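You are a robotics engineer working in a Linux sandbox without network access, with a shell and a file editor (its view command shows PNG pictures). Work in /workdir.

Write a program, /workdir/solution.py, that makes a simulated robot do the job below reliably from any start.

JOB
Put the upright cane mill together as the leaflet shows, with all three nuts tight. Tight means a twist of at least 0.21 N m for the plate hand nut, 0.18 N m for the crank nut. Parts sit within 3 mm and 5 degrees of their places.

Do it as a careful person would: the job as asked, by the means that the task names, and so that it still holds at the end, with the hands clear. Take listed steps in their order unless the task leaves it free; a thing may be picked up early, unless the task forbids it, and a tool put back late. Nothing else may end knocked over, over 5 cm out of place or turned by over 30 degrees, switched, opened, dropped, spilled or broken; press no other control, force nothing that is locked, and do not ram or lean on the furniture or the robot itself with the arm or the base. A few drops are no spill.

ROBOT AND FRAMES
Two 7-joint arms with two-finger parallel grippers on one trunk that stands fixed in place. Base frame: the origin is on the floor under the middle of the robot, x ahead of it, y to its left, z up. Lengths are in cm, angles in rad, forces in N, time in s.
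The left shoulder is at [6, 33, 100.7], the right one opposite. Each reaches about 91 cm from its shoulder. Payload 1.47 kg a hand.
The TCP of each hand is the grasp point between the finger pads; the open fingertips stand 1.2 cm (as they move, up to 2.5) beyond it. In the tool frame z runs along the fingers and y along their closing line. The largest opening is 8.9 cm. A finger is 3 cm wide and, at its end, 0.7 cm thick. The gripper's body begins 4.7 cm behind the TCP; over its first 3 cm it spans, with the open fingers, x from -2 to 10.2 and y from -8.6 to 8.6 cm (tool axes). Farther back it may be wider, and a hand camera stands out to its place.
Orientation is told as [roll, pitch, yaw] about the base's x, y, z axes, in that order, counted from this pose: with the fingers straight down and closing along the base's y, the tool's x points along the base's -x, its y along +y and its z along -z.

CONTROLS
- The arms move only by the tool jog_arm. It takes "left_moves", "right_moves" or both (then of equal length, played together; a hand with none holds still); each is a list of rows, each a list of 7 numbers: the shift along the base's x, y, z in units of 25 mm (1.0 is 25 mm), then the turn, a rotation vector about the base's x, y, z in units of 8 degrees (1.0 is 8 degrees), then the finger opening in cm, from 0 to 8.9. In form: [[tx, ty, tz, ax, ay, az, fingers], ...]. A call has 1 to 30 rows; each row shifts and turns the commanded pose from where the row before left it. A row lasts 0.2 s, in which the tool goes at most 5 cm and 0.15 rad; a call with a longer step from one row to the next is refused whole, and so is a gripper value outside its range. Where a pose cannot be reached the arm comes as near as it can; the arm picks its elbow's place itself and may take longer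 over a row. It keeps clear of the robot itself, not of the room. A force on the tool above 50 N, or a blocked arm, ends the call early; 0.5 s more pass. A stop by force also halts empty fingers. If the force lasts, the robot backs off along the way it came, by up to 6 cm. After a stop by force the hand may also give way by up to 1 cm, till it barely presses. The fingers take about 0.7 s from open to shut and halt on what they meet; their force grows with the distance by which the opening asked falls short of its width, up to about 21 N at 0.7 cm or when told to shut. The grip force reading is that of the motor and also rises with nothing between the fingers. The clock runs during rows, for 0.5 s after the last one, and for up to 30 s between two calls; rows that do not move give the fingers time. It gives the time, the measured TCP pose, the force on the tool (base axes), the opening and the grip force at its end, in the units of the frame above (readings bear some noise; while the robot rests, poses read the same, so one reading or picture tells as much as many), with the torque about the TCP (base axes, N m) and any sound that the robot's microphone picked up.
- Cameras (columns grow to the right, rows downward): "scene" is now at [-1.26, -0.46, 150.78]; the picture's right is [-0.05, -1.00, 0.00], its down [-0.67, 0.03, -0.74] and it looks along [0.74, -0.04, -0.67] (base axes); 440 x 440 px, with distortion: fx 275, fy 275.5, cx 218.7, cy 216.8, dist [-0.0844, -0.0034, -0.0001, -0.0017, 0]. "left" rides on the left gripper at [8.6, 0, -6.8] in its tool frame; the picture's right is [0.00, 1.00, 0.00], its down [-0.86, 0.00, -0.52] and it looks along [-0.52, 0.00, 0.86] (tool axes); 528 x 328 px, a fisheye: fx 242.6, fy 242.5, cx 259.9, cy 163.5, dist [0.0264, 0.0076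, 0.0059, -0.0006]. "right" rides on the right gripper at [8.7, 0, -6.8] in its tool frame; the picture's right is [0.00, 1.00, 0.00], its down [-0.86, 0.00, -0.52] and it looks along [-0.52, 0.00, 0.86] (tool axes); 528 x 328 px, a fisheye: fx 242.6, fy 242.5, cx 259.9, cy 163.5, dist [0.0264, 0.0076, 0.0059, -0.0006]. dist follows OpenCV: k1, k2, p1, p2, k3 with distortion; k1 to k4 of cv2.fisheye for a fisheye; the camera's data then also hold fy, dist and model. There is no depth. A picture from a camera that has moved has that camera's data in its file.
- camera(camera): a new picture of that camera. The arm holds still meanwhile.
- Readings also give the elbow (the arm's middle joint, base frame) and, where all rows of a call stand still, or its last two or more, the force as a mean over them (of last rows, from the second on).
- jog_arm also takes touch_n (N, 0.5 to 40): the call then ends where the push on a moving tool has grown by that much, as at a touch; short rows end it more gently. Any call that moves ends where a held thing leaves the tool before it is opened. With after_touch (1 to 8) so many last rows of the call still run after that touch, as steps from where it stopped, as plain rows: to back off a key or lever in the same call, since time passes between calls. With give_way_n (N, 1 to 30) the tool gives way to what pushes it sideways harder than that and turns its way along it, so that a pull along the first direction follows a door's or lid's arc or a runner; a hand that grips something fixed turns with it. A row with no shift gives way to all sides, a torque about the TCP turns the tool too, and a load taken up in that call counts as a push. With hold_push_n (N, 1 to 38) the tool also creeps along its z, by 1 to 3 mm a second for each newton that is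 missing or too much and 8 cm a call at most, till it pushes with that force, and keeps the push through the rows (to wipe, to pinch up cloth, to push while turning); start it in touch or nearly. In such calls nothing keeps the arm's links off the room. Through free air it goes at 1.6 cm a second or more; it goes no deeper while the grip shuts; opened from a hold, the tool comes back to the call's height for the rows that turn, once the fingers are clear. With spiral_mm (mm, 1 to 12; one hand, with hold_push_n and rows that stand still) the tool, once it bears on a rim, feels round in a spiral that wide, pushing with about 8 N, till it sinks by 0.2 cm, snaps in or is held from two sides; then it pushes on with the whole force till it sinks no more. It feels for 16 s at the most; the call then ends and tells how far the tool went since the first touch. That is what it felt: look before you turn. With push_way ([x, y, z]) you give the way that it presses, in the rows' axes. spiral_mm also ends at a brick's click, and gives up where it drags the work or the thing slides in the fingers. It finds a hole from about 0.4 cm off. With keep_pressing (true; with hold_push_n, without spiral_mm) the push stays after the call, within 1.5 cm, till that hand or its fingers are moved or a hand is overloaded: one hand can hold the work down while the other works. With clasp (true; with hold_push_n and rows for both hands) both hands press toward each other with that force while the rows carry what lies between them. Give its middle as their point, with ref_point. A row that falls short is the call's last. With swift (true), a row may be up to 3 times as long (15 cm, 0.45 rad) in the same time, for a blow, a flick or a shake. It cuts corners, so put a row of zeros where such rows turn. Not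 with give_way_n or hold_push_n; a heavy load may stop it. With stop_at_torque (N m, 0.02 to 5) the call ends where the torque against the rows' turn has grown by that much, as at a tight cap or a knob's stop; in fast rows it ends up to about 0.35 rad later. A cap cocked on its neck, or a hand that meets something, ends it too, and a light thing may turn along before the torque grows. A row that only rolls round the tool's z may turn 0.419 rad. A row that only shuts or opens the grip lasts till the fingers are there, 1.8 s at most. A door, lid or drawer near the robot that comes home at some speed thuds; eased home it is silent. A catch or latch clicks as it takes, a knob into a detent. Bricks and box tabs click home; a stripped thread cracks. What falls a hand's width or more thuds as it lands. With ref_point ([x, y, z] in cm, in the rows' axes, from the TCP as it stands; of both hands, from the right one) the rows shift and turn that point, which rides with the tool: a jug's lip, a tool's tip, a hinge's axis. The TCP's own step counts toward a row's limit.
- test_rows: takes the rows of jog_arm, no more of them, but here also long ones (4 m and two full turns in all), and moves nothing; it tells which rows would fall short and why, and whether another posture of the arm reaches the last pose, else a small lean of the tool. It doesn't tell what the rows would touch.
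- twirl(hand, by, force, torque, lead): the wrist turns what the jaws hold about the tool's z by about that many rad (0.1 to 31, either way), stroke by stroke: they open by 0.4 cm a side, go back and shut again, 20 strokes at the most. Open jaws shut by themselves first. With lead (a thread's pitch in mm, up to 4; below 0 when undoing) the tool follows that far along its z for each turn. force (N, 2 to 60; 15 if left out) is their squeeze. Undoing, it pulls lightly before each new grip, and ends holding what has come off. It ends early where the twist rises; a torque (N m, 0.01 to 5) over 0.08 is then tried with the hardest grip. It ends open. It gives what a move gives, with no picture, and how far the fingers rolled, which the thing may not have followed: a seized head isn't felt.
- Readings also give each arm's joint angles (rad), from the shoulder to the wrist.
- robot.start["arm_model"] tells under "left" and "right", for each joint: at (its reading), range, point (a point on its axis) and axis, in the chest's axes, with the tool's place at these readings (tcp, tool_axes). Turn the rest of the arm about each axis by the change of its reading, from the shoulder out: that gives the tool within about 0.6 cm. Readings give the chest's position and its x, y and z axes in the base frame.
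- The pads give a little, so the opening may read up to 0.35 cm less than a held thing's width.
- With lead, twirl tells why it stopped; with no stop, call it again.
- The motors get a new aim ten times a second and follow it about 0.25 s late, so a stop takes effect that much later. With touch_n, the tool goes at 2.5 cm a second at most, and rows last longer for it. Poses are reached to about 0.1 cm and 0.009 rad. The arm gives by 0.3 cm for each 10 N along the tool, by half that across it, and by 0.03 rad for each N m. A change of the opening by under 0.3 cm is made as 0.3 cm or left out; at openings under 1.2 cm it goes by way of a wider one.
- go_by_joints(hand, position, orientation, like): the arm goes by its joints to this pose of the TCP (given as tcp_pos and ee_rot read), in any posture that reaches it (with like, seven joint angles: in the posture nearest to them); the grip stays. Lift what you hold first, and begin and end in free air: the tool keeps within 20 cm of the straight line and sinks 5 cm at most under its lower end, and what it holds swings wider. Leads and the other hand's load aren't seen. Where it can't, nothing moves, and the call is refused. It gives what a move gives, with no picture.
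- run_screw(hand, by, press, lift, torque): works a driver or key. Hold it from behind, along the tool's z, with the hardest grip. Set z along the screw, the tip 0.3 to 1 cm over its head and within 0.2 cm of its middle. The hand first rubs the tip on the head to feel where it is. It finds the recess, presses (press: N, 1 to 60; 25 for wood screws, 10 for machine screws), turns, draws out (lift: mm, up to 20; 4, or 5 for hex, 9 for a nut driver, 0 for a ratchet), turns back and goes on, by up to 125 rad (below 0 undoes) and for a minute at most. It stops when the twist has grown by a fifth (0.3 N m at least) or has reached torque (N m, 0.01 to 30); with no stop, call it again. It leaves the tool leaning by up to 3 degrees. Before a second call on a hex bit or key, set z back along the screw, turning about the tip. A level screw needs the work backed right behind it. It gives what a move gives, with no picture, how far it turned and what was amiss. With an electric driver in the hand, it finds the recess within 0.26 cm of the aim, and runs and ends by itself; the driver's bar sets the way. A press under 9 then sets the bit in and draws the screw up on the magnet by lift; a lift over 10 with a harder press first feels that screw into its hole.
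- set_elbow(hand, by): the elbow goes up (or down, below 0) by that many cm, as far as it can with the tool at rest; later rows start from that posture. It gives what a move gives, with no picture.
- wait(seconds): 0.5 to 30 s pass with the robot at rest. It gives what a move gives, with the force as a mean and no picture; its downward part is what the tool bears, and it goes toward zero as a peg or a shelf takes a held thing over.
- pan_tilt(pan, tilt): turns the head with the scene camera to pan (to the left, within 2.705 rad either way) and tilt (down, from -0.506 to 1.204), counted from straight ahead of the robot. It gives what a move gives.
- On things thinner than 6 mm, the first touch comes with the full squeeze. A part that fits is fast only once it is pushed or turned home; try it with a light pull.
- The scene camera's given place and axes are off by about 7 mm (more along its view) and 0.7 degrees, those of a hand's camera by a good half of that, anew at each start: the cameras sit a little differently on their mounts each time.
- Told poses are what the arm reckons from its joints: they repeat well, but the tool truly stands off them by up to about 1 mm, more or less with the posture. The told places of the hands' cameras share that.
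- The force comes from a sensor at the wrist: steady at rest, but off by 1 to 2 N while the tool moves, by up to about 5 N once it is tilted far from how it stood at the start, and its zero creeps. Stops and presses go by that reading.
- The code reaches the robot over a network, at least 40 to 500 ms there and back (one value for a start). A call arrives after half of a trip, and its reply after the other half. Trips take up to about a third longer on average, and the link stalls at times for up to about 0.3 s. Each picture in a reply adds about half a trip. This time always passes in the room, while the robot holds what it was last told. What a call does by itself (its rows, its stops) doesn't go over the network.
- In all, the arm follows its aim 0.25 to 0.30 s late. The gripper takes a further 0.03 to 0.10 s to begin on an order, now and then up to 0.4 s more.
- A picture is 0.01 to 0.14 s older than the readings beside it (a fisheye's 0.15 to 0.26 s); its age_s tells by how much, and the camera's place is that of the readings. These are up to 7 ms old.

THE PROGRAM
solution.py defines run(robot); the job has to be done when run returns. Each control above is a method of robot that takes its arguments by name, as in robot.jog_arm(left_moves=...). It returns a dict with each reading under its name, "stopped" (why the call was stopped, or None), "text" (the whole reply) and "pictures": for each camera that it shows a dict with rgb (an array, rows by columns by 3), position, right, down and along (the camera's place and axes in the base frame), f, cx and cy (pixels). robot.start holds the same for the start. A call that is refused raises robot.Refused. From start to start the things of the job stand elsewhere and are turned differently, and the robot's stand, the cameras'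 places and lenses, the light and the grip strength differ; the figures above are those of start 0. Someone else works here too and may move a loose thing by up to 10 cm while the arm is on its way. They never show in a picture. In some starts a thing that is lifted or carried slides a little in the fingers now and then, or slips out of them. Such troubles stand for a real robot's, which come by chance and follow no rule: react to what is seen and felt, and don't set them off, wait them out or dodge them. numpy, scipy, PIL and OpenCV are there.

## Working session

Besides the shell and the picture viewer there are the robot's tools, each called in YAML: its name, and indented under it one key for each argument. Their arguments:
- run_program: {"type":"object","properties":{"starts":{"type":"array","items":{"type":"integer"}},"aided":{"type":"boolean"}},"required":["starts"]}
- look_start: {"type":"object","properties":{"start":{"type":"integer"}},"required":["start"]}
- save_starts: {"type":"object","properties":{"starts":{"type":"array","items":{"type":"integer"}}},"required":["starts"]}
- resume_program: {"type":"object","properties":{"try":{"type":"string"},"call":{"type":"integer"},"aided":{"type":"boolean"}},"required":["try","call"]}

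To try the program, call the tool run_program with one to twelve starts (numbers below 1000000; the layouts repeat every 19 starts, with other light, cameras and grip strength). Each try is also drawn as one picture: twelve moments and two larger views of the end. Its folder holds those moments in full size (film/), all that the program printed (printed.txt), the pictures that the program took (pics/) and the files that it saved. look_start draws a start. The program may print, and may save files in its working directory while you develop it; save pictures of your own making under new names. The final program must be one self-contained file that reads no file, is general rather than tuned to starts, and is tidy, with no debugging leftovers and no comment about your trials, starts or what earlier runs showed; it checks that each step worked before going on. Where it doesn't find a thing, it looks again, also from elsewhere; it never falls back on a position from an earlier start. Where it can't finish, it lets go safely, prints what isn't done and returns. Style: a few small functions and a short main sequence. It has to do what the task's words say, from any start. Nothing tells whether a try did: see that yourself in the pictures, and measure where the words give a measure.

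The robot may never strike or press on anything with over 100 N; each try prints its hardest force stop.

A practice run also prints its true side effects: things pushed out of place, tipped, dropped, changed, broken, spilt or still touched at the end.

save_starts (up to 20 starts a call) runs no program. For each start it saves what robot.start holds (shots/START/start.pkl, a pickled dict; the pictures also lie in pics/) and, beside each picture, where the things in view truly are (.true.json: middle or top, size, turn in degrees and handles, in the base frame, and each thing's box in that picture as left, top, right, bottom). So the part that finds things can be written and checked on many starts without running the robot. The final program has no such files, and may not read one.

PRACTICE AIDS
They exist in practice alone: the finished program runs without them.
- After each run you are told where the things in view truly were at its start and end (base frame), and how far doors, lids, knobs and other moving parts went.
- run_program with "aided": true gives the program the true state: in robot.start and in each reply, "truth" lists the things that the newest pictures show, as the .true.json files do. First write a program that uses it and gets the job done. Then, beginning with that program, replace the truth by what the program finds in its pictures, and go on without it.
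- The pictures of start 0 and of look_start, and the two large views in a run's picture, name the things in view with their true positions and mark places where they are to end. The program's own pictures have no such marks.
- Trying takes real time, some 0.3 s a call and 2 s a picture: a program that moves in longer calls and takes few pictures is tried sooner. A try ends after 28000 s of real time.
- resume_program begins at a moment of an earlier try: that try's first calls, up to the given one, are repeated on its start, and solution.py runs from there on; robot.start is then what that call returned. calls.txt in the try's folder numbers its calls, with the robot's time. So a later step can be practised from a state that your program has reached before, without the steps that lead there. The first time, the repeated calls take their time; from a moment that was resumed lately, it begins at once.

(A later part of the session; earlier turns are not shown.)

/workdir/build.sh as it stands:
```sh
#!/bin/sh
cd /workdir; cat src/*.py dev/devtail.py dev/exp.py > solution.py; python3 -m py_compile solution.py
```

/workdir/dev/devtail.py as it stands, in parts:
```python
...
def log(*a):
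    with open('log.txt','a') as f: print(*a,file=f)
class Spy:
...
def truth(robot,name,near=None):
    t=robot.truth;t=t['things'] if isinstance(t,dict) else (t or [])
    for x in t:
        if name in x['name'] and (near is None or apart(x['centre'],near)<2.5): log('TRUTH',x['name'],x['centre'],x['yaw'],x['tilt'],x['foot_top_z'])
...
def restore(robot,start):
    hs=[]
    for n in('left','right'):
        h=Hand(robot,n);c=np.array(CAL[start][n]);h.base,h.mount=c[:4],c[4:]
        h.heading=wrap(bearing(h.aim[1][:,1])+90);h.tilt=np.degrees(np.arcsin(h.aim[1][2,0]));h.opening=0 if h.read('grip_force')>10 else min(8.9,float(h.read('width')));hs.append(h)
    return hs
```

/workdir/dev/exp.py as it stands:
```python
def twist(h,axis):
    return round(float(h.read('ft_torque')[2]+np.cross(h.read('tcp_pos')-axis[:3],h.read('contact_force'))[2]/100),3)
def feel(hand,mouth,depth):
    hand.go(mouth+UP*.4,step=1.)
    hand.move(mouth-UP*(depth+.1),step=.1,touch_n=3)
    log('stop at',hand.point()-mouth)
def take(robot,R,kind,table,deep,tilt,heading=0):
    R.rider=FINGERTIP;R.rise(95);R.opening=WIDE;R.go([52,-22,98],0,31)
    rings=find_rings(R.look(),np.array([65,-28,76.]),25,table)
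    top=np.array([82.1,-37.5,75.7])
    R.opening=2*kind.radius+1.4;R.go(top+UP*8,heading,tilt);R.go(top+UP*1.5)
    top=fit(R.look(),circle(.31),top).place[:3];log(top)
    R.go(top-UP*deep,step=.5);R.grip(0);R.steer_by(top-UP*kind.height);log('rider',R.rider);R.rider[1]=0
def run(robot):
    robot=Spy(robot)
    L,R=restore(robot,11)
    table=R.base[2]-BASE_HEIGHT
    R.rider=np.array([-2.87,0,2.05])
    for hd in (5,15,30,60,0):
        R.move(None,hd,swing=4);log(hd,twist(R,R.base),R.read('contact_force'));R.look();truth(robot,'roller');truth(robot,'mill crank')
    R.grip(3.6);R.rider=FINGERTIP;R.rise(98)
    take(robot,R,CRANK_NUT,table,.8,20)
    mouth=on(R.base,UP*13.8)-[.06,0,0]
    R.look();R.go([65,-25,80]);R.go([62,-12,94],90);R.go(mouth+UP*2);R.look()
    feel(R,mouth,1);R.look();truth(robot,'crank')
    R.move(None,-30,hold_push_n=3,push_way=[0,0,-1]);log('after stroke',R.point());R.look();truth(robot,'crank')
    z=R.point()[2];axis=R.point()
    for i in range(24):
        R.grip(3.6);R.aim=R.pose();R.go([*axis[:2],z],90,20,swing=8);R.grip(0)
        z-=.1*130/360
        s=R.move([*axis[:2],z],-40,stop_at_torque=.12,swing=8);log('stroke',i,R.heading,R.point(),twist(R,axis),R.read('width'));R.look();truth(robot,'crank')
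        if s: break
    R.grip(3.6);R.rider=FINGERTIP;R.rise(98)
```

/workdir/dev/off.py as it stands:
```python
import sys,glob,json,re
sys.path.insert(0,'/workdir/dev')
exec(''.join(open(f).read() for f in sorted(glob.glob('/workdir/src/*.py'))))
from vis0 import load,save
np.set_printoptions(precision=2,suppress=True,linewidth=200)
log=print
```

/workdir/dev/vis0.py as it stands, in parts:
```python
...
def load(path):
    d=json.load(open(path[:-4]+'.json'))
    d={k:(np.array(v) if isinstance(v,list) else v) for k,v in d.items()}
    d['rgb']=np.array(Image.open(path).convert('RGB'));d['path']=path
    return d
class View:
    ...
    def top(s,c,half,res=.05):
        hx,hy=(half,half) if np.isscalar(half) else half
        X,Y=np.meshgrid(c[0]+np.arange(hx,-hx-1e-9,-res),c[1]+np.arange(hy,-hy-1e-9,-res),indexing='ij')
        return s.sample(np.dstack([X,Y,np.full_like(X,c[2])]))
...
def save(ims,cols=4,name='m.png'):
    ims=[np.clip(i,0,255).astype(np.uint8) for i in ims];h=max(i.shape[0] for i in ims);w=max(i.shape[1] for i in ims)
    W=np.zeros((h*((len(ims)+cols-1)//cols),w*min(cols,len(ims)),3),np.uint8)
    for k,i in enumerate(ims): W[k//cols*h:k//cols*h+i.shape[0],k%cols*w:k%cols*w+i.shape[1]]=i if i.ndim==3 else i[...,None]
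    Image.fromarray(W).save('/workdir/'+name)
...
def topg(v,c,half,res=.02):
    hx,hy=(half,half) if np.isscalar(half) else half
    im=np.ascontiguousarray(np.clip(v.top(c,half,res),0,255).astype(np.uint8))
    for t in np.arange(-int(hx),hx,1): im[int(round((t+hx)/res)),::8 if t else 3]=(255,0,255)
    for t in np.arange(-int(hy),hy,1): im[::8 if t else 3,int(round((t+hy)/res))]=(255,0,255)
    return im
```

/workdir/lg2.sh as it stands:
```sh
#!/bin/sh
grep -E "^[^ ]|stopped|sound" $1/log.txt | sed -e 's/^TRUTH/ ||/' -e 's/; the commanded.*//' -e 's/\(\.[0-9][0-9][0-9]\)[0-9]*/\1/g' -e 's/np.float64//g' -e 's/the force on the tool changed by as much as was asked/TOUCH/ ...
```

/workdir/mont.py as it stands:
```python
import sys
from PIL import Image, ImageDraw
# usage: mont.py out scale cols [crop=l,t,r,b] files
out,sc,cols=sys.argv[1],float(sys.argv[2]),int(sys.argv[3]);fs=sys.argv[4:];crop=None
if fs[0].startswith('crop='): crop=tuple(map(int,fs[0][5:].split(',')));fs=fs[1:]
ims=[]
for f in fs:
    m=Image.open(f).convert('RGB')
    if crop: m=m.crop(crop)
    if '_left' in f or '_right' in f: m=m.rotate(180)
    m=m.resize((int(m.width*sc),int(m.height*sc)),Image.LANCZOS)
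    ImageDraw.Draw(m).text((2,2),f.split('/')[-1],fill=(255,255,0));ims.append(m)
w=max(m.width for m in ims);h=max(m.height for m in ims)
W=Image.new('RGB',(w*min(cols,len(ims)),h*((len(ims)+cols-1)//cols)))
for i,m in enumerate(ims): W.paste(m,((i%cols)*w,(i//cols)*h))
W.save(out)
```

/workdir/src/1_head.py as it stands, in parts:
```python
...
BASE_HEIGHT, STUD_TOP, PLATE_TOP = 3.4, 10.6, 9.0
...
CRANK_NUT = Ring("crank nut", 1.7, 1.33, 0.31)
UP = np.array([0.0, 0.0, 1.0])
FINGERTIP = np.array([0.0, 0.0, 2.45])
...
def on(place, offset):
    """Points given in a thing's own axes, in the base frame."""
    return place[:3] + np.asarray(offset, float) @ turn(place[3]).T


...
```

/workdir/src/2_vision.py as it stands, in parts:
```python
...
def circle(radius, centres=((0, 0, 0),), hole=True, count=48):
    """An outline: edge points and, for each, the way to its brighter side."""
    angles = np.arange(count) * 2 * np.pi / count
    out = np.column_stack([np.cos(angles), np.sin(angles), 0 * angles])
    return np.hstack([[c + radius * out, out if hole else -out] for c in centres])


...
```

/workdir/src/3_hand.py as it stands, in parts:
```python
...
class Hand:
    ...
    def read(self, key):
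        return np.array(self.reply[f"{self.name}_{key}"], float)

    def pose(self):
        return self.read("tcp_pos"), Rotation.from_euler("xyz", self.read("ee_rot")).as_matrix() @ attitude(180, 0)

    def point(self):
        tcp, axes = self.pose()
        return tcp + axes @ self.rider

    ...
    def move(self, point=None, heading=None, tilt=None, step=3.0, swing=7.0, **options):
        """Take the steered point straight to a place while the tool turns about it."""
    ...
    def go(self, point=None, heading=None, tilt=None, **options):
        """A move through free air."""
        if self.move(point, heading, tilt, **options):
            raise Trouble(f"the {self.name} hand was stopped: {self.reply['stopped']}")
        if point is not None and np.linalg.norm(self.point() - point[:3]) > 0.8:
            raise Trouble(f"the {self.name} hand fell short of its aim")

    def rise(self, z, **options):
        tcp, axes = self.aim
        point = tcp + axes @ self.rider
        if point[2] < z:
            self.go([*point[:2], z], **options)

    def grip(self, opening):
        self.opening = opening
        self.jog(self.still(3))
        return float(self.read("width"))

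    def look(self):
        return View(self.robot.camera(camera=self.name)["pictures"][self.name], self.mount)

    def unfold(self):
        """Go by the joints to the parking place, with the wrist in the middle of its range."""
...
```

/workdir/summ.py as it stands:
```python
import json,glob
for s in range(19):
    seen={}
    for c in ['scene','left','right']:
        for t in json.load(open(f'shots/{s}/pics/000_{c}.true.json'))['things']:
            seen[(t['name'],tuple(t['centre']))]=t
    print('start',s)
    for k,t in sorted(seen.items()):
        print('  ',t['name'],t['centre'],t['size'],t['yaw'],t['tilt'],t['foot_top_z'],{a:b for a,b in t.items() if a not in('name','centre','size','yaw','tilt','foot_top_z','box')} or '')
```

View /workdir/runs/013_start11/film.png

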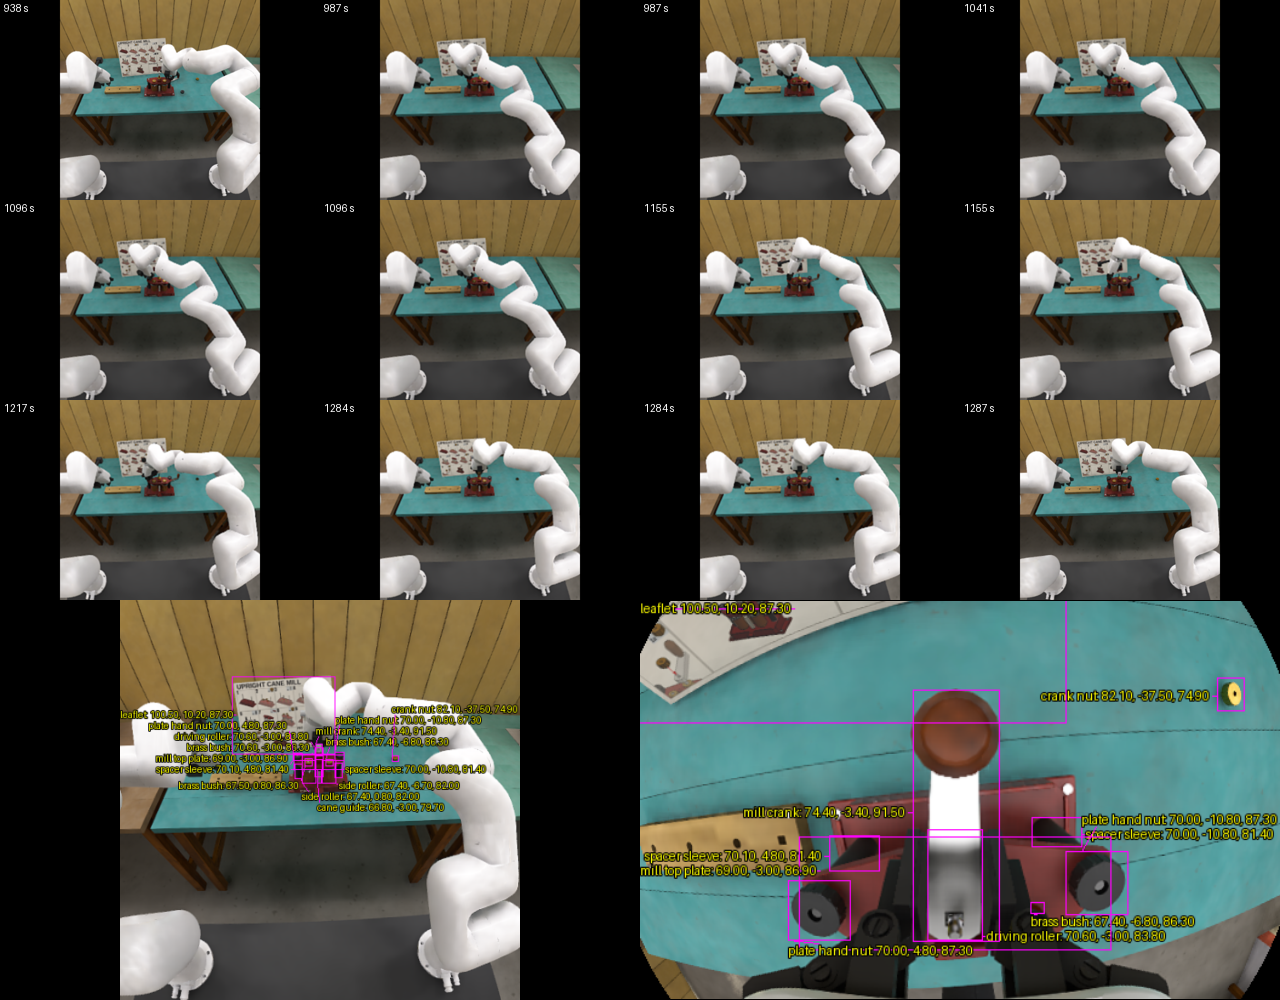

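```bash
cd /workdir && python3 - <<'E'
s=open('dev/exp.py').read()
s=s[:s.index("def run")]
s+='''def run(robot):
    robot=Spy(robot)
    L,R=restore(robot,11)
    table=R.base[2]-BASE_HEIGHT
    R.rider=np.array([-2.87,0,2.05])
    R.move(None,85,swing=5)
    R.grip(3.6);R.rider=FINGERTIP;R.rise(98);R.go([60,-12,98],0,0);R.grip(4.0)
    knob=on(np.array([*L.base[:3],85]),[7.6,0,15.2])
    L.go(knob+[-8,14,6],-80,85);L.go([60,10,96],-90,85);L.look();R.go(None,90,0);L.look();R.go([55,-22,98],0,20)
    L.opening=5;L.go(knob+[0,8,0],-85);L.look();L.go(knob+[0,-1.2,0],step=1);L.look();L.grip(0);log(L.read('contact_force'),L.read('width'),L.read('joint angles'));L.grip(2.7);truth(robot,'crank')
    take(robot,R,CRANK_NUT,table,.8,20)
    mouth=on(R.base,UP*13.8)-[.06,0,0]
    R.look();R.go([65,-25,80]);R.go([62,-12,94],60);R.go(mouth+UP*2);R.look()
    feel(R,mouth,1);R.look();truth(robot,'crank')
    R.move(None,-30,hold_push_n=3,push_way=[0,0,-1]);log('after stroke',R.point());R.look();truth(robot,'crank')
    z=R.point()[2];axis=R.point()
    for i in range(24):
        R.grip(3.6);R.aim=R.pose();R.go([*axis[:2],z],95,20,swing=8);R.grip(0)
        if i==0: L.look()
        z-=.1*135/360
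        s=R.move([*axis[:2],z],-40,stop_at_torque=.12,swing=8);log('stroke',i,R.heading,R.point(),twist(R,axis),R.read('width'),L.read('contact_force'))
        if i==0: L.look()
        if s: break
    h=R.heading+45*((95-R.heading)//45)
    for k in range(3):
        R.grip(3.6);R.aim=R.pose();R.go([*axis[:2],z],h,20);log('zero',twist(R,axis),L.read('contact_force'));R.grip(0)
        for i in range(6):
            R.move(None,R.heading-4,swing=1);log('step',R.heading,twist(R,axis),R.read('width'),L.read('contact_force'))
        R.look();truth(robot,'crank nut',axis);truth(robot,'driving')
    R.grip(3.6);R.rider=FINGERTIP;R.rise(98)
'''
open('dev/exp.py','w').write(s)
E
./build.sh
```

```text
(no output)
```

resume_program:
  try: "013_start11"
  call: 544
  aided: true

```text
start 11: the program ran to its end; ended at 1632 s after 132 calls; force stops 0; side effects: none; picture: runs/015_start11/film.png
truly, at the start (base frame, cm): brass bush middle [60.9, -17.6, 75.1], turned -67.0 degrees; brass bush middle [55.4, -23.2, 75.1], turned -120.0 degrees; brass bush middle [55.3, -36.0, 75.1], turned -100.0 degrees; brass bush middle [60.2, -22.4, 75.1], turned -84.0 degrees; brass bush middle [55.8, -30.7, 75.1], turned -114.0 degrees; brass bush middle [61.2, -35.7, 75.1], turned -112.0 degrees; driving roller middle [71.0, 37.5, 81.7], turned -90.0 degrees; side roller middle [71.0, 29.0, 79.9], turned -90.0 degrees; side roller middle [71.0, 20.5, 79.9], turned -90.0 degrees; cane guide middle [71.1, 14.2, 78.6], turned -90.0 degrees; spacer sleeve middle [53.4, -42.5, 78.0], turned -83.0 degrees; spacer sleeve middle [72.3, -37.5, 78.0], turned -70.0 degrees; mill top plate middle [57.0, 20.3, 75.5], turned -84.0 degrees; mill crank middle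 [82.4, -16.7, 76.7], turned -65.0 degrees; plate hand nut middle [66.8, -21.5, 74.9], turned -69.0 degrees; plate hand nut middle [74.0, -31.7, 74.9], turned -96.0 degrees
truly, at the end (base frame, cm): brass bush middle [70.5, -3.1, 86.3], turned -91.0 degrees; brass bush middle [67.4, 0.8, 86.3], turned -28.0 degrees; brass bush middle [67.4, -6.9, 86.3], turned -27.0 degrees; driving roller middle [70.6, -3.1, 83.8], turned -12.0 degrees; side roller middle [67.4, -6.8, 82.0], turned 178.0 degrees; side roller middle [67.4, 0.8, 82.0], turned -180.0 degrees; cane guide middle [66.8, -3.0, 79.7], turned -90.0 degrees; spacer sleeve middle [70.1, 4.8, 81.4], turned -63.0 degrees; spacer sleeve middle [70.0, -10.8, 81.4], turned -44.0 degrees; mill top plate middle [69.0, -3.0, 86.9], turned -90.0 degrees; mill crank middle [71.0, 0.8, 91.5], turned 84.0 degrees; plate hand nut middle [70.0, 4.8, 87.3], turned -7.0 degrees; plate hand nut middle [70.0, -10.8, 87.3], turned -71.0 degrees; crank nut middle [70.6, -3.1, 90.8], turned -87.0 degrees; leaflet middle [100.5, 10.2, 87.3], turned -83.0 degrees
```

```bash
cd /workdir; ./lg2.sh runs/015_start11 300 | sed -e 's/ 0 \[[0-9., ]*\]//g'; echo; python3 mont.py m.png 1.2 2 $(ls runs/015_start11/pics/*_left.png | tail -6)
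```

```text
[-0.2 -0.4 -0.3] 2.31 [ 2.49 -1.37 -1.88  1.46  0.41  0.75 -1.88] || mill crank [70.9, 1.0, 91.3] 83.0 4 [88.3, 94.3] || crank nut [82.1, -37.5, 74.9] -75.0
[ 82.12 -37.62  75.7 ]
rider [-0.31  0.06  3.26]
  #31 jog r t1354.7 [70.15 -3.7 93.74] [0.002 0.348 -2.095] F[-0.4 0.1 -0.1] T[0.03 -0.09 -0.03] w2.52 g23.1 {'touch_n': 3} @14 TOUCH
stop at [-0.06  0.03 -0.66] || mill crank [71.0, 1.1, 91.3] 84.0 4 [88.3, 94.3] || crank nut [70.6, -2.9, 91.5] -6.0
after stroke [70.53 -2.98 90.56] || mill crank [70.9, 1.0, 91.3] 83.0 4 [88.3, 94.4] || crank nut [70.6, -3.0, 91.4] -96.0
stroke 0 -40.0 [70.51 -3.   90.55] 0.006 2.64 [ 0.  -0.7 -0.3]
stroke 1 -40.0 [70.56 -2.96 90.56] -0.0 2.64 [ 0.  -0.7 -0.3]
stroke 2 -40.0 [70.47 -2.98 90.52] -0.003 2.6 [ 0.  -0.7 -0.3]
stroke 3 -40.0 [70.5  -3.05 90.53] -0.015 2.48 [ 0.  -0.7 -0.3]
stroke 4 -40.0 [70.55 -2.97 90.4 ] 0.014 2.48 [ 0.  -0.7 -0.3]
stroke 5 -40.0 [70.53 -2.99 90.39] -0.018 2.52 [ 0.  -0.7 -0.3]
stroke 6 -40.0 [70.58 -2.98 90.36] -0.008 2.48 [ 0.  -0.7 -0.3]
stroke 7 -40.0 [70.48 -2.98 90.32] -0.015 2.48 [ 0.  -0.7 -0.3]
stroke 8 -40.0 [70.55 -2.98 90.19] -0.006 2.52 [ 0.  -0.7 -0.3]
stroke 9 -40.0 [70.56 -3.02 90.19] -0.011 2.52 [ 0.  -0.7 -0.3]
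stroke 10 -40.0 [70.56 -3.03 90.19] 0.011 2.48 [ 0.  -0.7 -0.3]
stroke 11 -40.0 [70.58 -2.99 90.22] -0.015 2.52 [ 0.  -0.7 -0.3]
stroke 12 -40.0 [70.55 -2.98 90.01] -0.001 2.52 [ 0.  -0.7 -0.3]
stroke 13 -40.0 [70.56 -3.   90.03] -0.014 2.48 [ 0.  -0.7 -0.3]
stroke 14 -40.0 [70.57 -2.98 89.99] -0.004 2.52 [ 0.  -0.7 -0.3]
  #100 jog r t1564.1 [69.8 -3.08 93.21] [0.0 0.347 -3.072] F[1.3 -0.6 2.0] T[-0.14 -0.23 -0.18] w2.48 g22.9 {'stop_at_torque': 0.12} @13 the torque grew by the amount asked
stroke 15 3.987 [70.61 -3.02 90.04] -0.174 2.48 [ 0.  -0.7 -0.3]
zero -0.066 [ 0.  -0.7 -0.3]
step 89.987 0.088 2.48 [ 0.  -0.7 -0.3]
step 85.987 0.098 2.48 [ 0.  -0.7 -0.3]
step 81.987 0.1 2.48 [ 0.  -0.7 -0.3]
step 77.987 0.139 2.48 [ 0.  -0.7 -0.3]
step 73.987 0.12 2.52 [ 0.  -0.7 -0.3]
step 69.987 0.146 2.52 [ 0.  -0.7 -0.3] || crank nut [70.4, -3.0, 90.8] -87.0 1 [90.0, 91.7] || driving roller [70.5, -3.0, 83.8] -14.0 1 [76.4, 91.3]
zero -0.078 [ 0.  -0.7 -0.3]
step 89.987 0.02 2.69 [ 0.  -0.7 -0.3]
step 85.987 -0.033 2.69 [ 0.  -0.7 -0.3]
step 81.987 -0.078 2.64 [ 0.  -0.7 -0.3]
step 77.987 -0.18 2.52 [ 0.  -0.7 -0.3]
step 73.987 -0.088 2.52 [ 0.  -0.7 -0.3]
step 69.987 0.163 2.48 [ 0.  -0.7 -0.3] || crank nut [70.5, -3.0, 90.8] -87.0 1 [90.0, 91.7] || driving roller [70.5, -3.0, 83.8] -14.0 1 [76.4, 91.3]
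zero -0.078 [ 0.  -0.7 -0.3]
step 89.987 -0.01 2.69 [ 0.  -0.7 -0.3]
step 85.987 -0.004 2.69 [ 0.  -0.7 -0.3]
step 81.987 -0.047 2.64 [ 0.  -0.7 -0.3]
step 77.987 -0.097 2.6 [ 0.  -0.7 -0.3]
step 73.987 -0.077 2.52 [ 0.  -0.7 -0.3]
step 69.987 0.021 2.48 [ 0.  -0.7 -0.3] || crank nut [70.5, -3.1, 90.8] -88.0 || driving roller [70.5, -3.1, 83.8] -13.0
```

View /workdir/m.png

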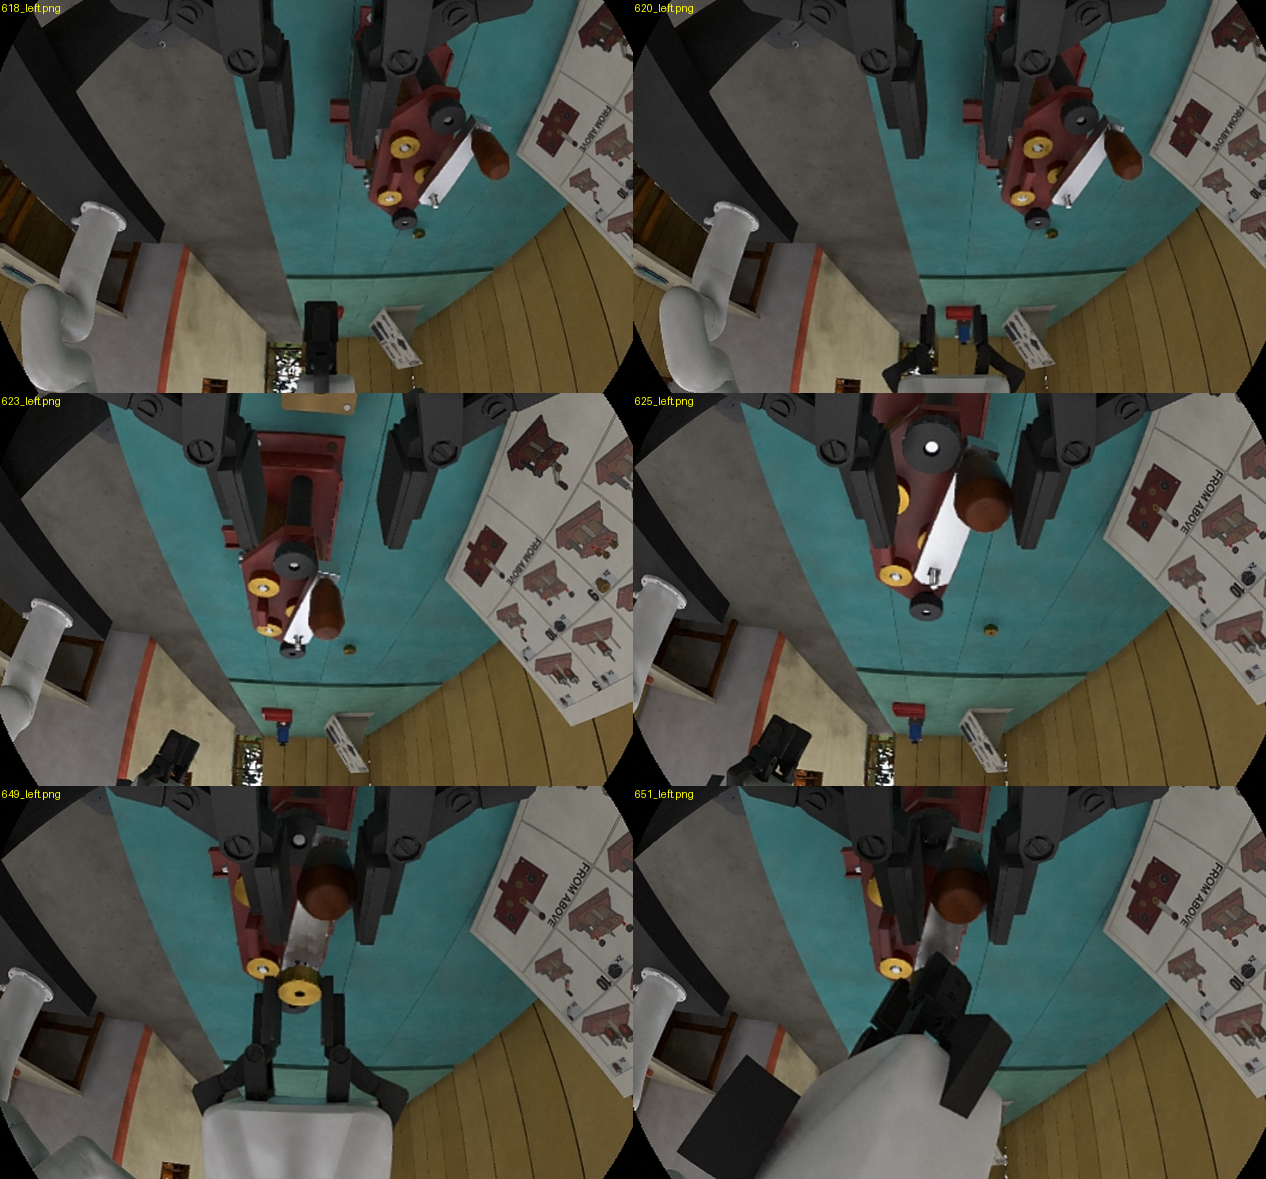

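```bash
cd /workdir && cp dev/exp.py dev/exp_cranknut.py
ls runs/007_start11/pics/*_left.png | tail -17 | tr '\n' ' '; ls runs/007_start11/pics/ | tail -4; ls runs/008_start11/pics/*.png | tr '\n' ' ' | sed 's/runs.008_start11.pics.//g'; sed -i 's/m=m.rotate(180)/pass/' mont.py; python3 mont.py m.png 0.8 3 $(ls runs/007_start11/pics/*_left.png | tail -17 | sed -n '1,10p;13p;17p')
```

```text
runs/007_start11/pics/129_left.png runs/007_start11/pics/132_left.png runs/007_start11/pics/136_left.png runs/007_start11/pics/143_left.png runs/007_start11/pics/149_left.png runs/007_start11/pics/152_left.png runs/007_start11/pics/156_left.png runs/007_start11/pics/163_left.png runs/007_start11/pics/168_left.png runs/007_start11/pics/172_left.png runs/007_start11/pics/175_left.png runs/007_start11/pics/183_left.png runs/007_start11/pics/189_left.png runs/007_start11/pics/192_left.png runs/007_start11/pics/195_left.png runs/007_start11/pics/203_left.png runs/007_start11/pics/209_left.png 203_left.json
203_left.png
209_left.json
209_left.png
210_left.png 214_right.png 217_right.png 225_right.png 235_right.png 238_right.png 241_right.png 249_right.png 264_right.png 269_left.png 272_left.png 277_left.png 279_left.png 285_left.png 291_left.png 295_right.png 298_right.png 305_right.png 313_right.png 316_right.png 319_right.png 325_right.png 332_right.png 335_right.png 338_right.png 344_right.png 350_right.png 353_right.png 356_right.png 361_right.png 364_right.png 
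```

View /workdir/m.png

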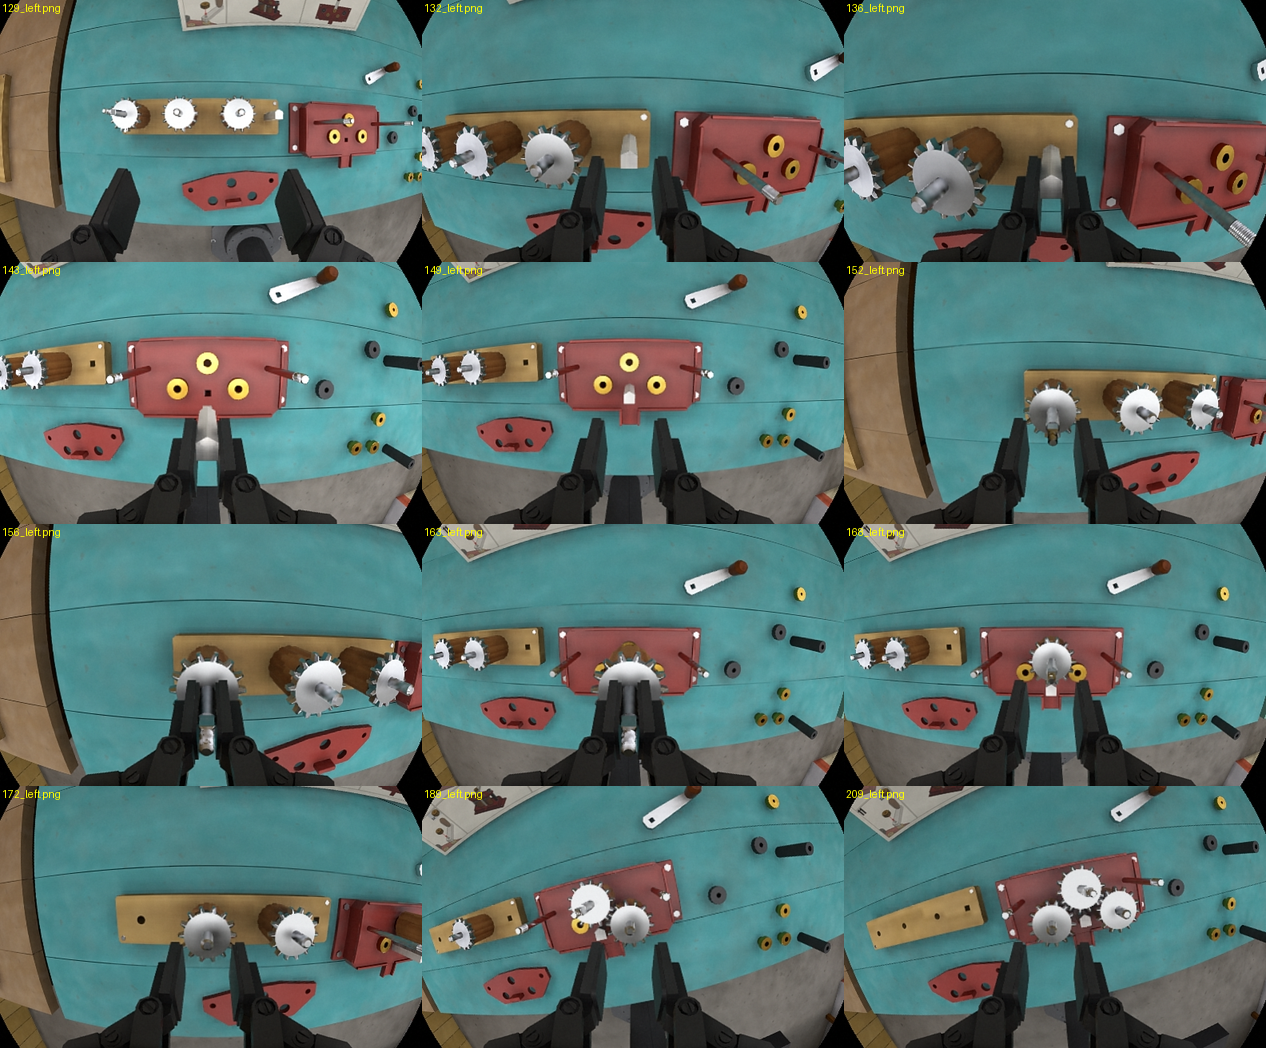

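```bash
cd /workdir && cat > dev/t3.py <<'E'
exec(open('/workdir/dev/off.py').read())
import vis0
M=np.array([0.0073, -0.08024, 0.06386, -0.0004, -0.00299, 0.00011])
V=lambda n:vis0.View(load(f'runs/007_start11/pics/{n}_left.png'),M)
ims=[V(129).top([71,37.5,82.8],3.6,.03),V(129).top([71,29,82.8],3.6,.03),V(152).top([71,37.5,82.8],3.6,.03),V(172).top([71,29,82.8],3.6,.03),V(175).top([71,29,82.8],3.6,.03)]
ims+=[vis0.topg(V(n),[71,14.2,82.5],2.4,.02) for n in(129,132,136)]+[vis0.topg(V(149),[66.74,-3,83.6],2.4,.02),V(209).top([68.5,-3,84.9],7.2,.06)]
for s in (0,8,13,16,18):
    v=vis0.View(load(f'runs/006_start{s}/pics/009_left.png'));ims+=[v.top([71,29,82.8],3.6,.03)]
for s in (0,8,13,16,18):
    v=vis0.View(load(f'runs/006_start{s}/pics/009_left.png'));ims+=[v.top([71,14.2,82.5],3.6,.03)]
save(ims,5)
E
python3 dev/t3.py
```

```text
Traceback (most recent call last):
  File "/workdir/dev/t3.py", line 8, in <module>
    v=vis0.View(load(f'runs/006_start{s}/pics/009_left.png'));ims+=[v.top([71,29,82.8],3.6,.03)]
                ~~~~^^^^^^^^^^^^^^^^^^^^^^^^^^^^^^^^^^^^^^^^
  File "/workdir/dev/vis0.py", line 8, in load
    d=json.load(open(path[:-4]+'.json'))
                ~~~~^^^^^^^^^^^^^^^^^^^
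FileNotFoundError: [Errno 2] No such file or directory: 'runs/006_start16/pics/009_left.json'
```

View /workdir/m.png

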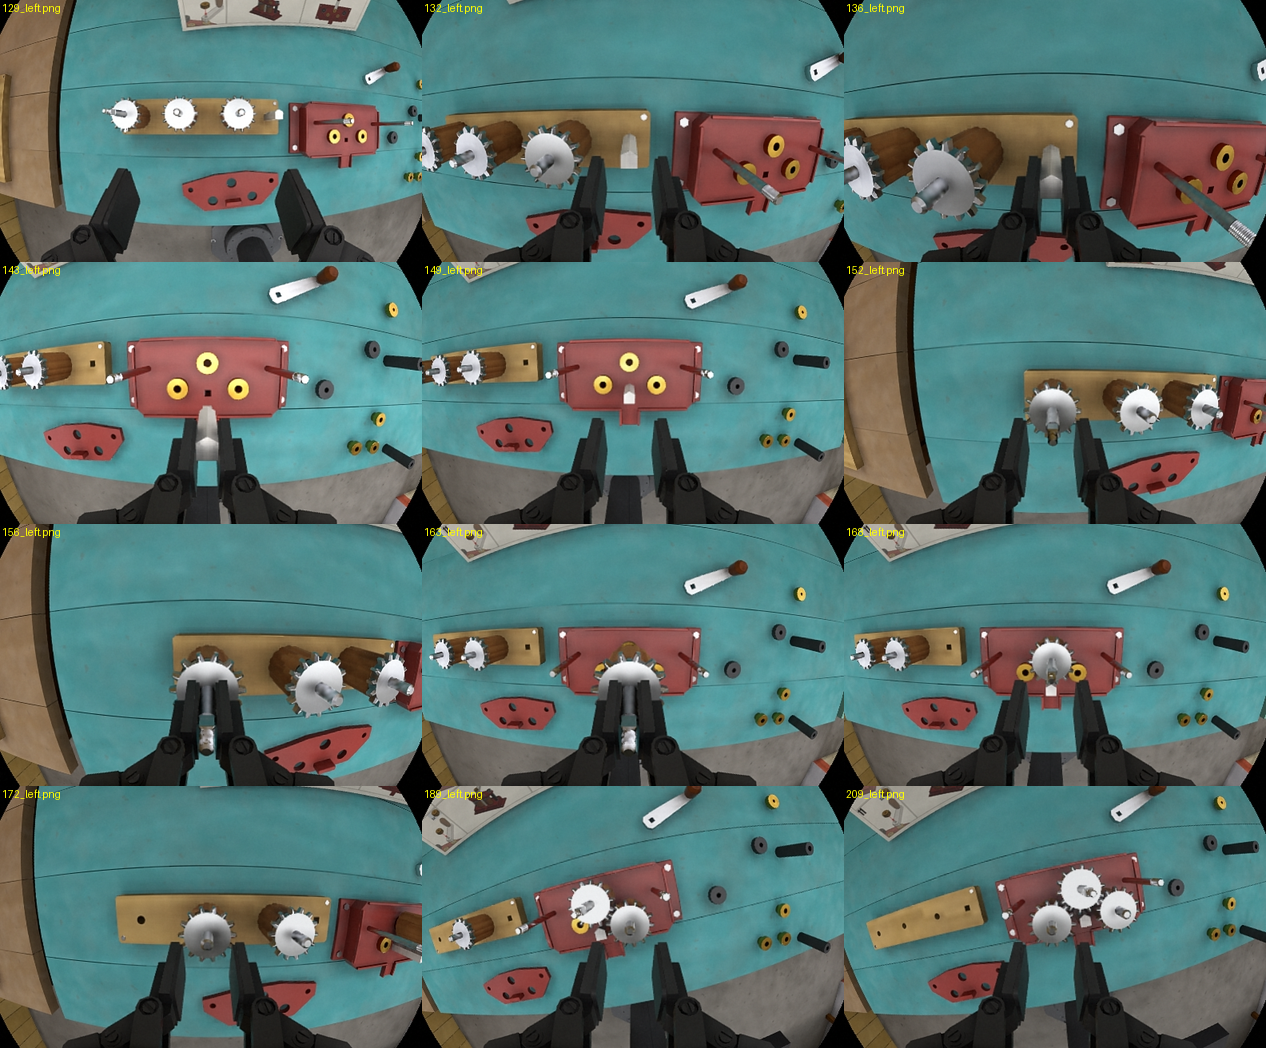

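```bash
cd /workdir && sed -i "s#load(f'runs/006_start{s}/pics/009_left.png')#load(sorted(glob.glob(f'runs/006_start{s}/pics/*_left.png'))[1])#" dev/t3.py && rm m.png && python3 dev/t3.py
```

```text
(no output)
```

View /workdir/m.png

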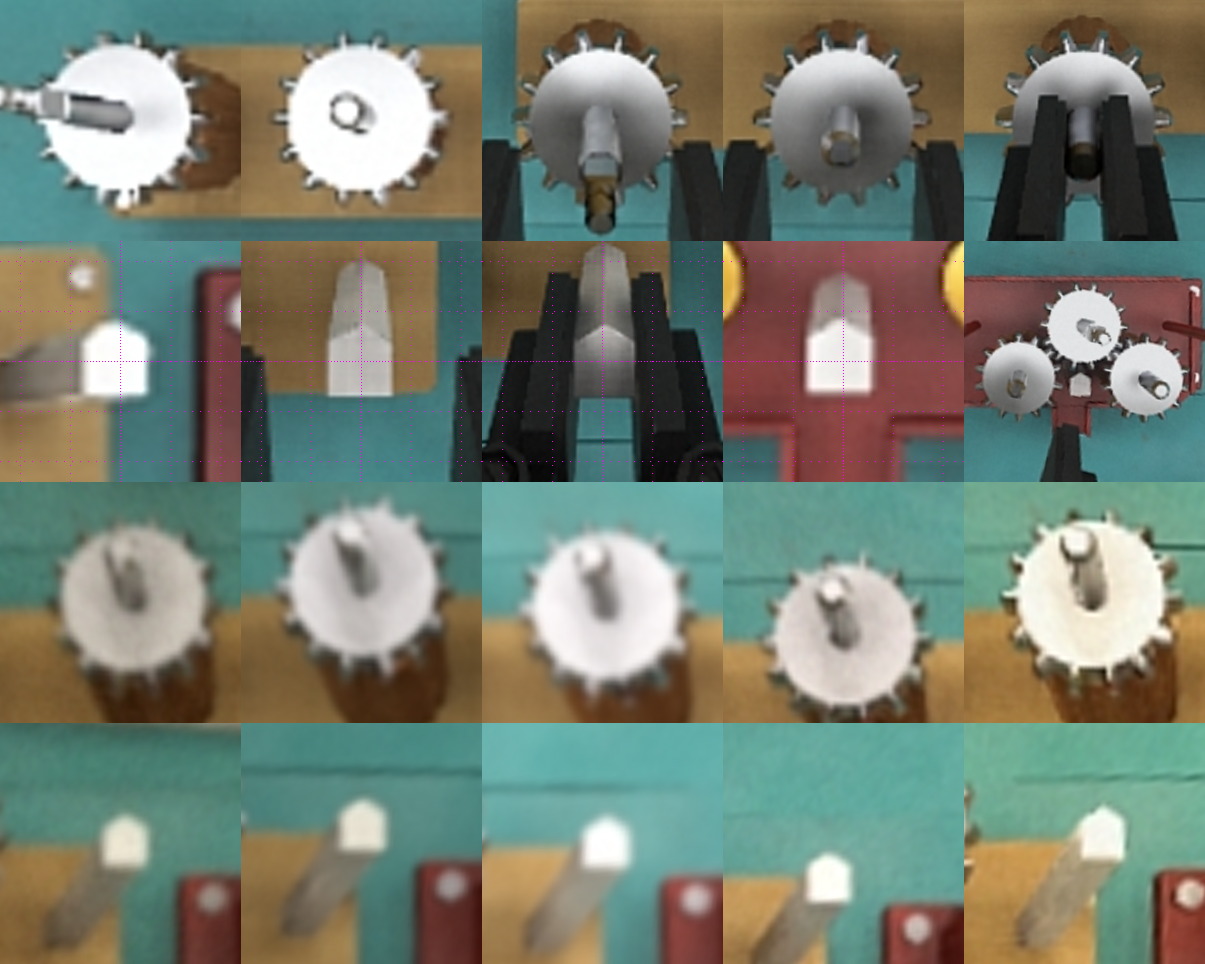

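```bash
cd /workdir && grep -h -E "spiral|stop at" runs/007_start11/log.txt runs/008_start11/log.txt | sed -e 's/\[[^]]*\] \[[^]]*\] F/F/' | cut -c1-420; grep -h -E "^rider|^inhand" runs/007_start11/log.txt runs/008_start11/log.txt | tr '\n' ' '; grep -h -B1 -E "^rider" runs/007_start11/log.txt runs/008_start11/log.txt | grep -o "w[0-9.]* g" | tr '\n' ' '; python3 summ.py | grep -E "leaflet" | cut -c1-70 | tr '\n' ' '
```

```text
stop at [ 0.    0.05 -0.06]
  #59 jog r t117.4 F[-0.1 0.3 0.4] T[-0.07 -0.01 -0.03] w2.69 g23.0 {'hold_push_n': 8, 'spiral_mm': 3} the right tool went since the first touch: [-0.09, -0.01, -1.16] stopped in row 3 (right hand): it sank and bears again, or is held from two sides; the commanded pose is now the measured one
spiral at [-0.03  0.05 -1.23]
stop at [ 0.02  0.02 -1.21]
stop at [-0.   -0.03 -0.08]
  #96 jog r t183.4 F[-0.3 0.1 1.3] T[-0.04 0.01 -0.03] w2.57 g22.8 {'hold_push_n': 8, 'spiral_mm': 3} the right tool went since the first touch: [-0.06, -0.02, -1.13] stopped in row 3 (right hand): it sank and bears again, or is held from two sides; the commanded pose is now the measured one
spiral at [-0.01 -0.   -1.23]
stop at [-0.03  0.01 -1.54]
stop at [-0.02 -0.08 -1.93]
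stop at [-0.02  0.08 -1.92]
stop at [ 0.03  0.07 -1.99]
stop at [  0.04   0.02 -10.59]
stop at [ 0.04  0.05 -9.58]
  #41 jog r t467.7 F[-14.0 -9.5 10.9] T[0.06 0.14 -0.03] w2.04 g22.8 {'hold_push_n': 8, 'spiral_mm': 3} the right tool went since the first touch: [0.0, -0.01, -0.1]
spiral at [ 0.04  0.15 -9.68]
stop at [ 0.01  0.09 -9.64]
  #43 jog r t486.5 F[-6.9 -5.0 9.2] T[-0.06 -0.15 0.01] w2.04 g22.9 {'hold_push_n': 8, 'spiral_mm': 3} the right tool went since the first touch: [-0.07, -0.09, -0.14]
spiral at [ 0.15  0.27 -9.77]
stop at [ 0.14  0.23 -9.76]
  #45 jog r t501.6 F[-0.3 0.4 -0.1] T[-0.03 -0.03 -0.05] w2.04 g23.5 {'hold_push_n': 8, 'spiral_mm': 3} the right tool went since the first touch: [-0.05, -0.06, -0.08] stopped in row 3 (right hand): it sank and bears again, or is held from two sides; the commanded pose is now the measured one
spiral at [ 0.25  0.37 -9.81]
stop at [ 0.01 -0.01 -0.01]
  #70 jog l t551.1 F[-0.1 -0.7 -1.9] T[0.1 0.06 -0.02] w0.88 g22.5 {'hold_push_n': 8, 'spiral_mm': 3} the left tool went since the first touch: [-0.32, 0.05, -2.62] stopped in row 3 (left hand): it sank and bears again, or is held from two sides; the commanded pose is now the measured one
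spiral at [-0.28 -0.04 -2.63]
stop at [-0.01 -0.   -5.96]
stop at [ 0.01 -0.01 -1.19]
  #108 jog r t635.4 F[-0.4 0.4 -0.2] T[0.06 0.02 -0.01] w2.57 g22.4 {'hold_push_n': 8, 'spiral_mm': 3} the right tool went since the first touch: [-0.01, -0.14, -1.14] stopped in row 3 (right hand): it sank and bears again, or is held from two sides; the commanded pose is now the measured one
spiral at [ 0.02 -0.05 -2.34]
stop at [-0.03  0.02 -2.33]
stop at [ 0.03  0.01 -0.14]
rider [-0.31 -0.01  4.05] inhand [ 0.01 -0.05  2.2 ] inhand [-0.02 -0.03  2.2 ] hole [-0.05 -0.02  0.  ] rider [-0.34 -0.04  3.99] inhand [-0.04 -0.03  2.2 ] inhand [-0.03 -0.06  2.2 ] hole [-0.01 -0.02  0.  ] rider [-0.27 -0.02  4.04] inhand [ 0.03 -0.04  2.2 ] inhand [-0.03 -0.01  2.2 ] hole [-0.04 -0.    0.  ] rider [-1.89 -0.05  7.78] rider [-3.15  0.   11.24] rider [-3.18 -0.05 11.28] rider [-3.19  0.02 11.2 ] rider [-2.06  0.02  8.11] inhand [-0.08 -0.1   8.  ] rider [-2.03 -0.04  8.09] inhand [-0.08 -0.11  8.  ] rider [-0.36 -0.02  4.07] rider [-0.25 -0.02  4.05] rider [-0.35  0.01  4.03] rider [-0.38  0.06  3.48] w2.69 g w2.69 g w2.57 g w1.28 g w1.0 g w1.0 g w1.0 g w2.16 g w2.04 g w2.64 g w2.57 g w2.57 g w2.96 g 
```

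```bash
cd /workdir && cat > dev/plot.py <<'E'
import json,numpy as np,cv2
from PIL import Image
W=np.full((4*250,5*250,3),255,np.uint8)
col={'brass bush':((220,170,0),1.3),'spacer sleeve':((0,0,255),1.1),'plate hand nut':((0,0,0),1.5),'crank nut':((255,0,255),1.3)}
for s in range(19):
    im=W[s//5*250:s//5*250+250,s%5*250:s%5*250+250]
    im=np.ascontiguousarray(im)
    P=lambda x,y:(int((8-y)*4.2),int((102-x)*4.2))
    cv2.rectangle(im,P(74.5,7),P(63.5,-13),(255,0,0));cv2.putText(im,str(s),(2,12),0,.45,(0,0,0));cv2.rectangle(im,(0,0),(249,249),(200,200,200))
    for c in ['scene','left','right']:
        for t in json.load(open(f'shots/{s}/pics/000_{c}.true.json'))['things']:
            x,y,_=t['centre']
            if t['name'] in col: k,r=col[t['name']];cv2.circle(im,P(x,y),int(r*4.2),k,-1)
            if t['name'] in('mill crank','leaflet'):
                a=np.radians(t['yaw']);d=np.array([np.cos(a),np.sin(a)]);n=np.array([-d[1],d[0]]);L,B=np.array(t['size'][:2])/2
                cv2.polylines(im,[np.array([P(*(np.array([x,y])+i*L*d+j*B*n)) for i,j in[(1,1),(1,-1),(-1,-1),(-1,1)]])],True,(0,150,0))
    W[s//5*250:s//5*250+250,s%5*250:s%5*250+250]=im
Image.fromarray(W).save('m.png')
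E
python3 dev/plot.py
```

```text
(no output)
```

View /workdir/m.png

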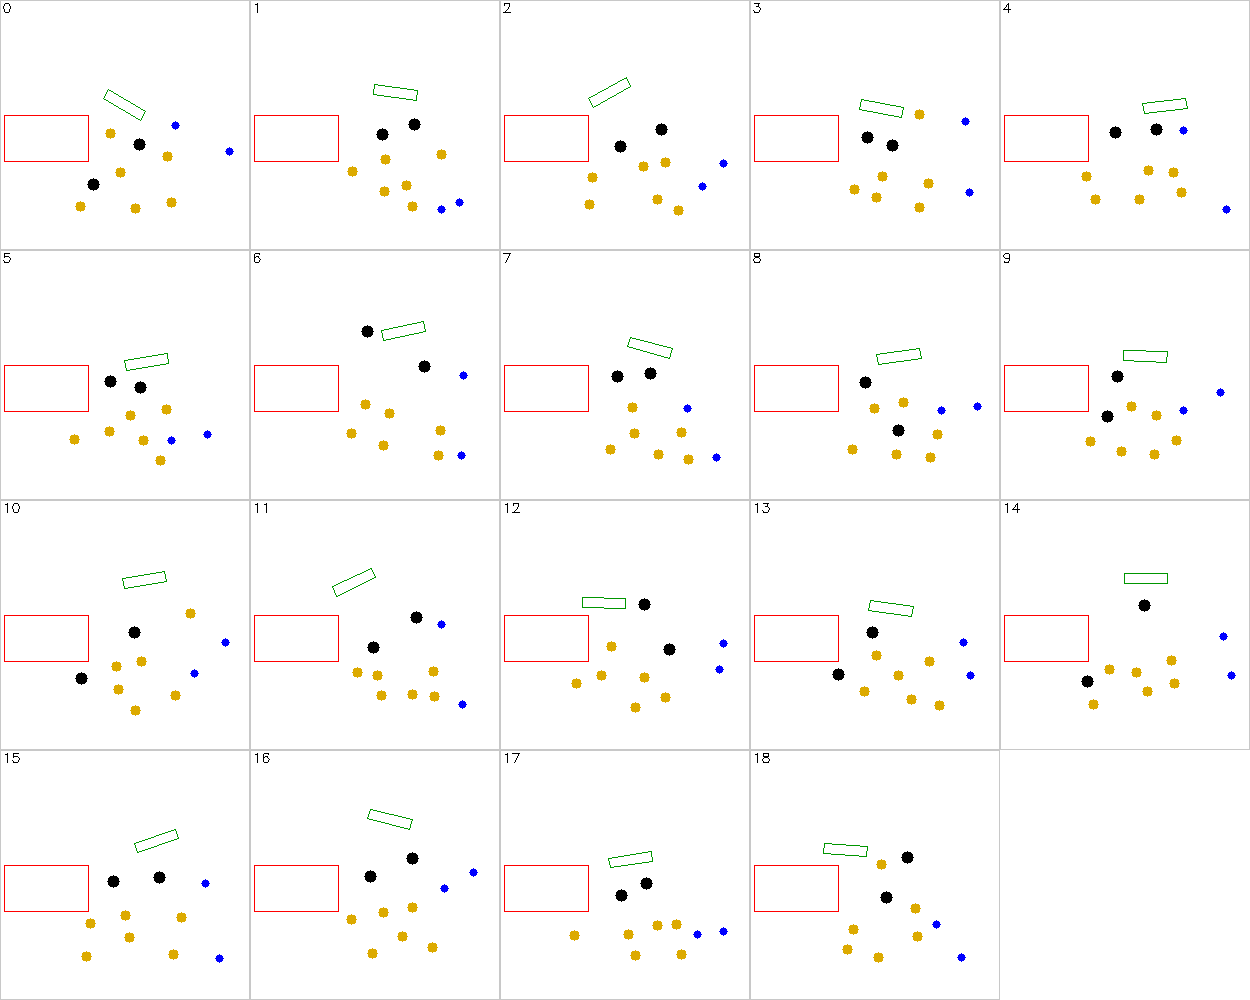

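```bash
cd /workdir && cat > dev/exp.py <<'E'
def run(robot):
    robot=Spy(robot)
    L,R=restore(robot,11)
    R.unfold();L.unfold()
    R.opening=4.2;R.go([60,-18,95],0,0)
    L.opening=8.9;L.go([60,10,100],-90,85);L.move(None,-90,110)
    for h in (0,90,-90,45):
        R.go(None,h);L.look();log(R.point())
    R.grip(2.7);R.go(None,90);L.look()
E
./build.sh
```

```text
(no output)
```

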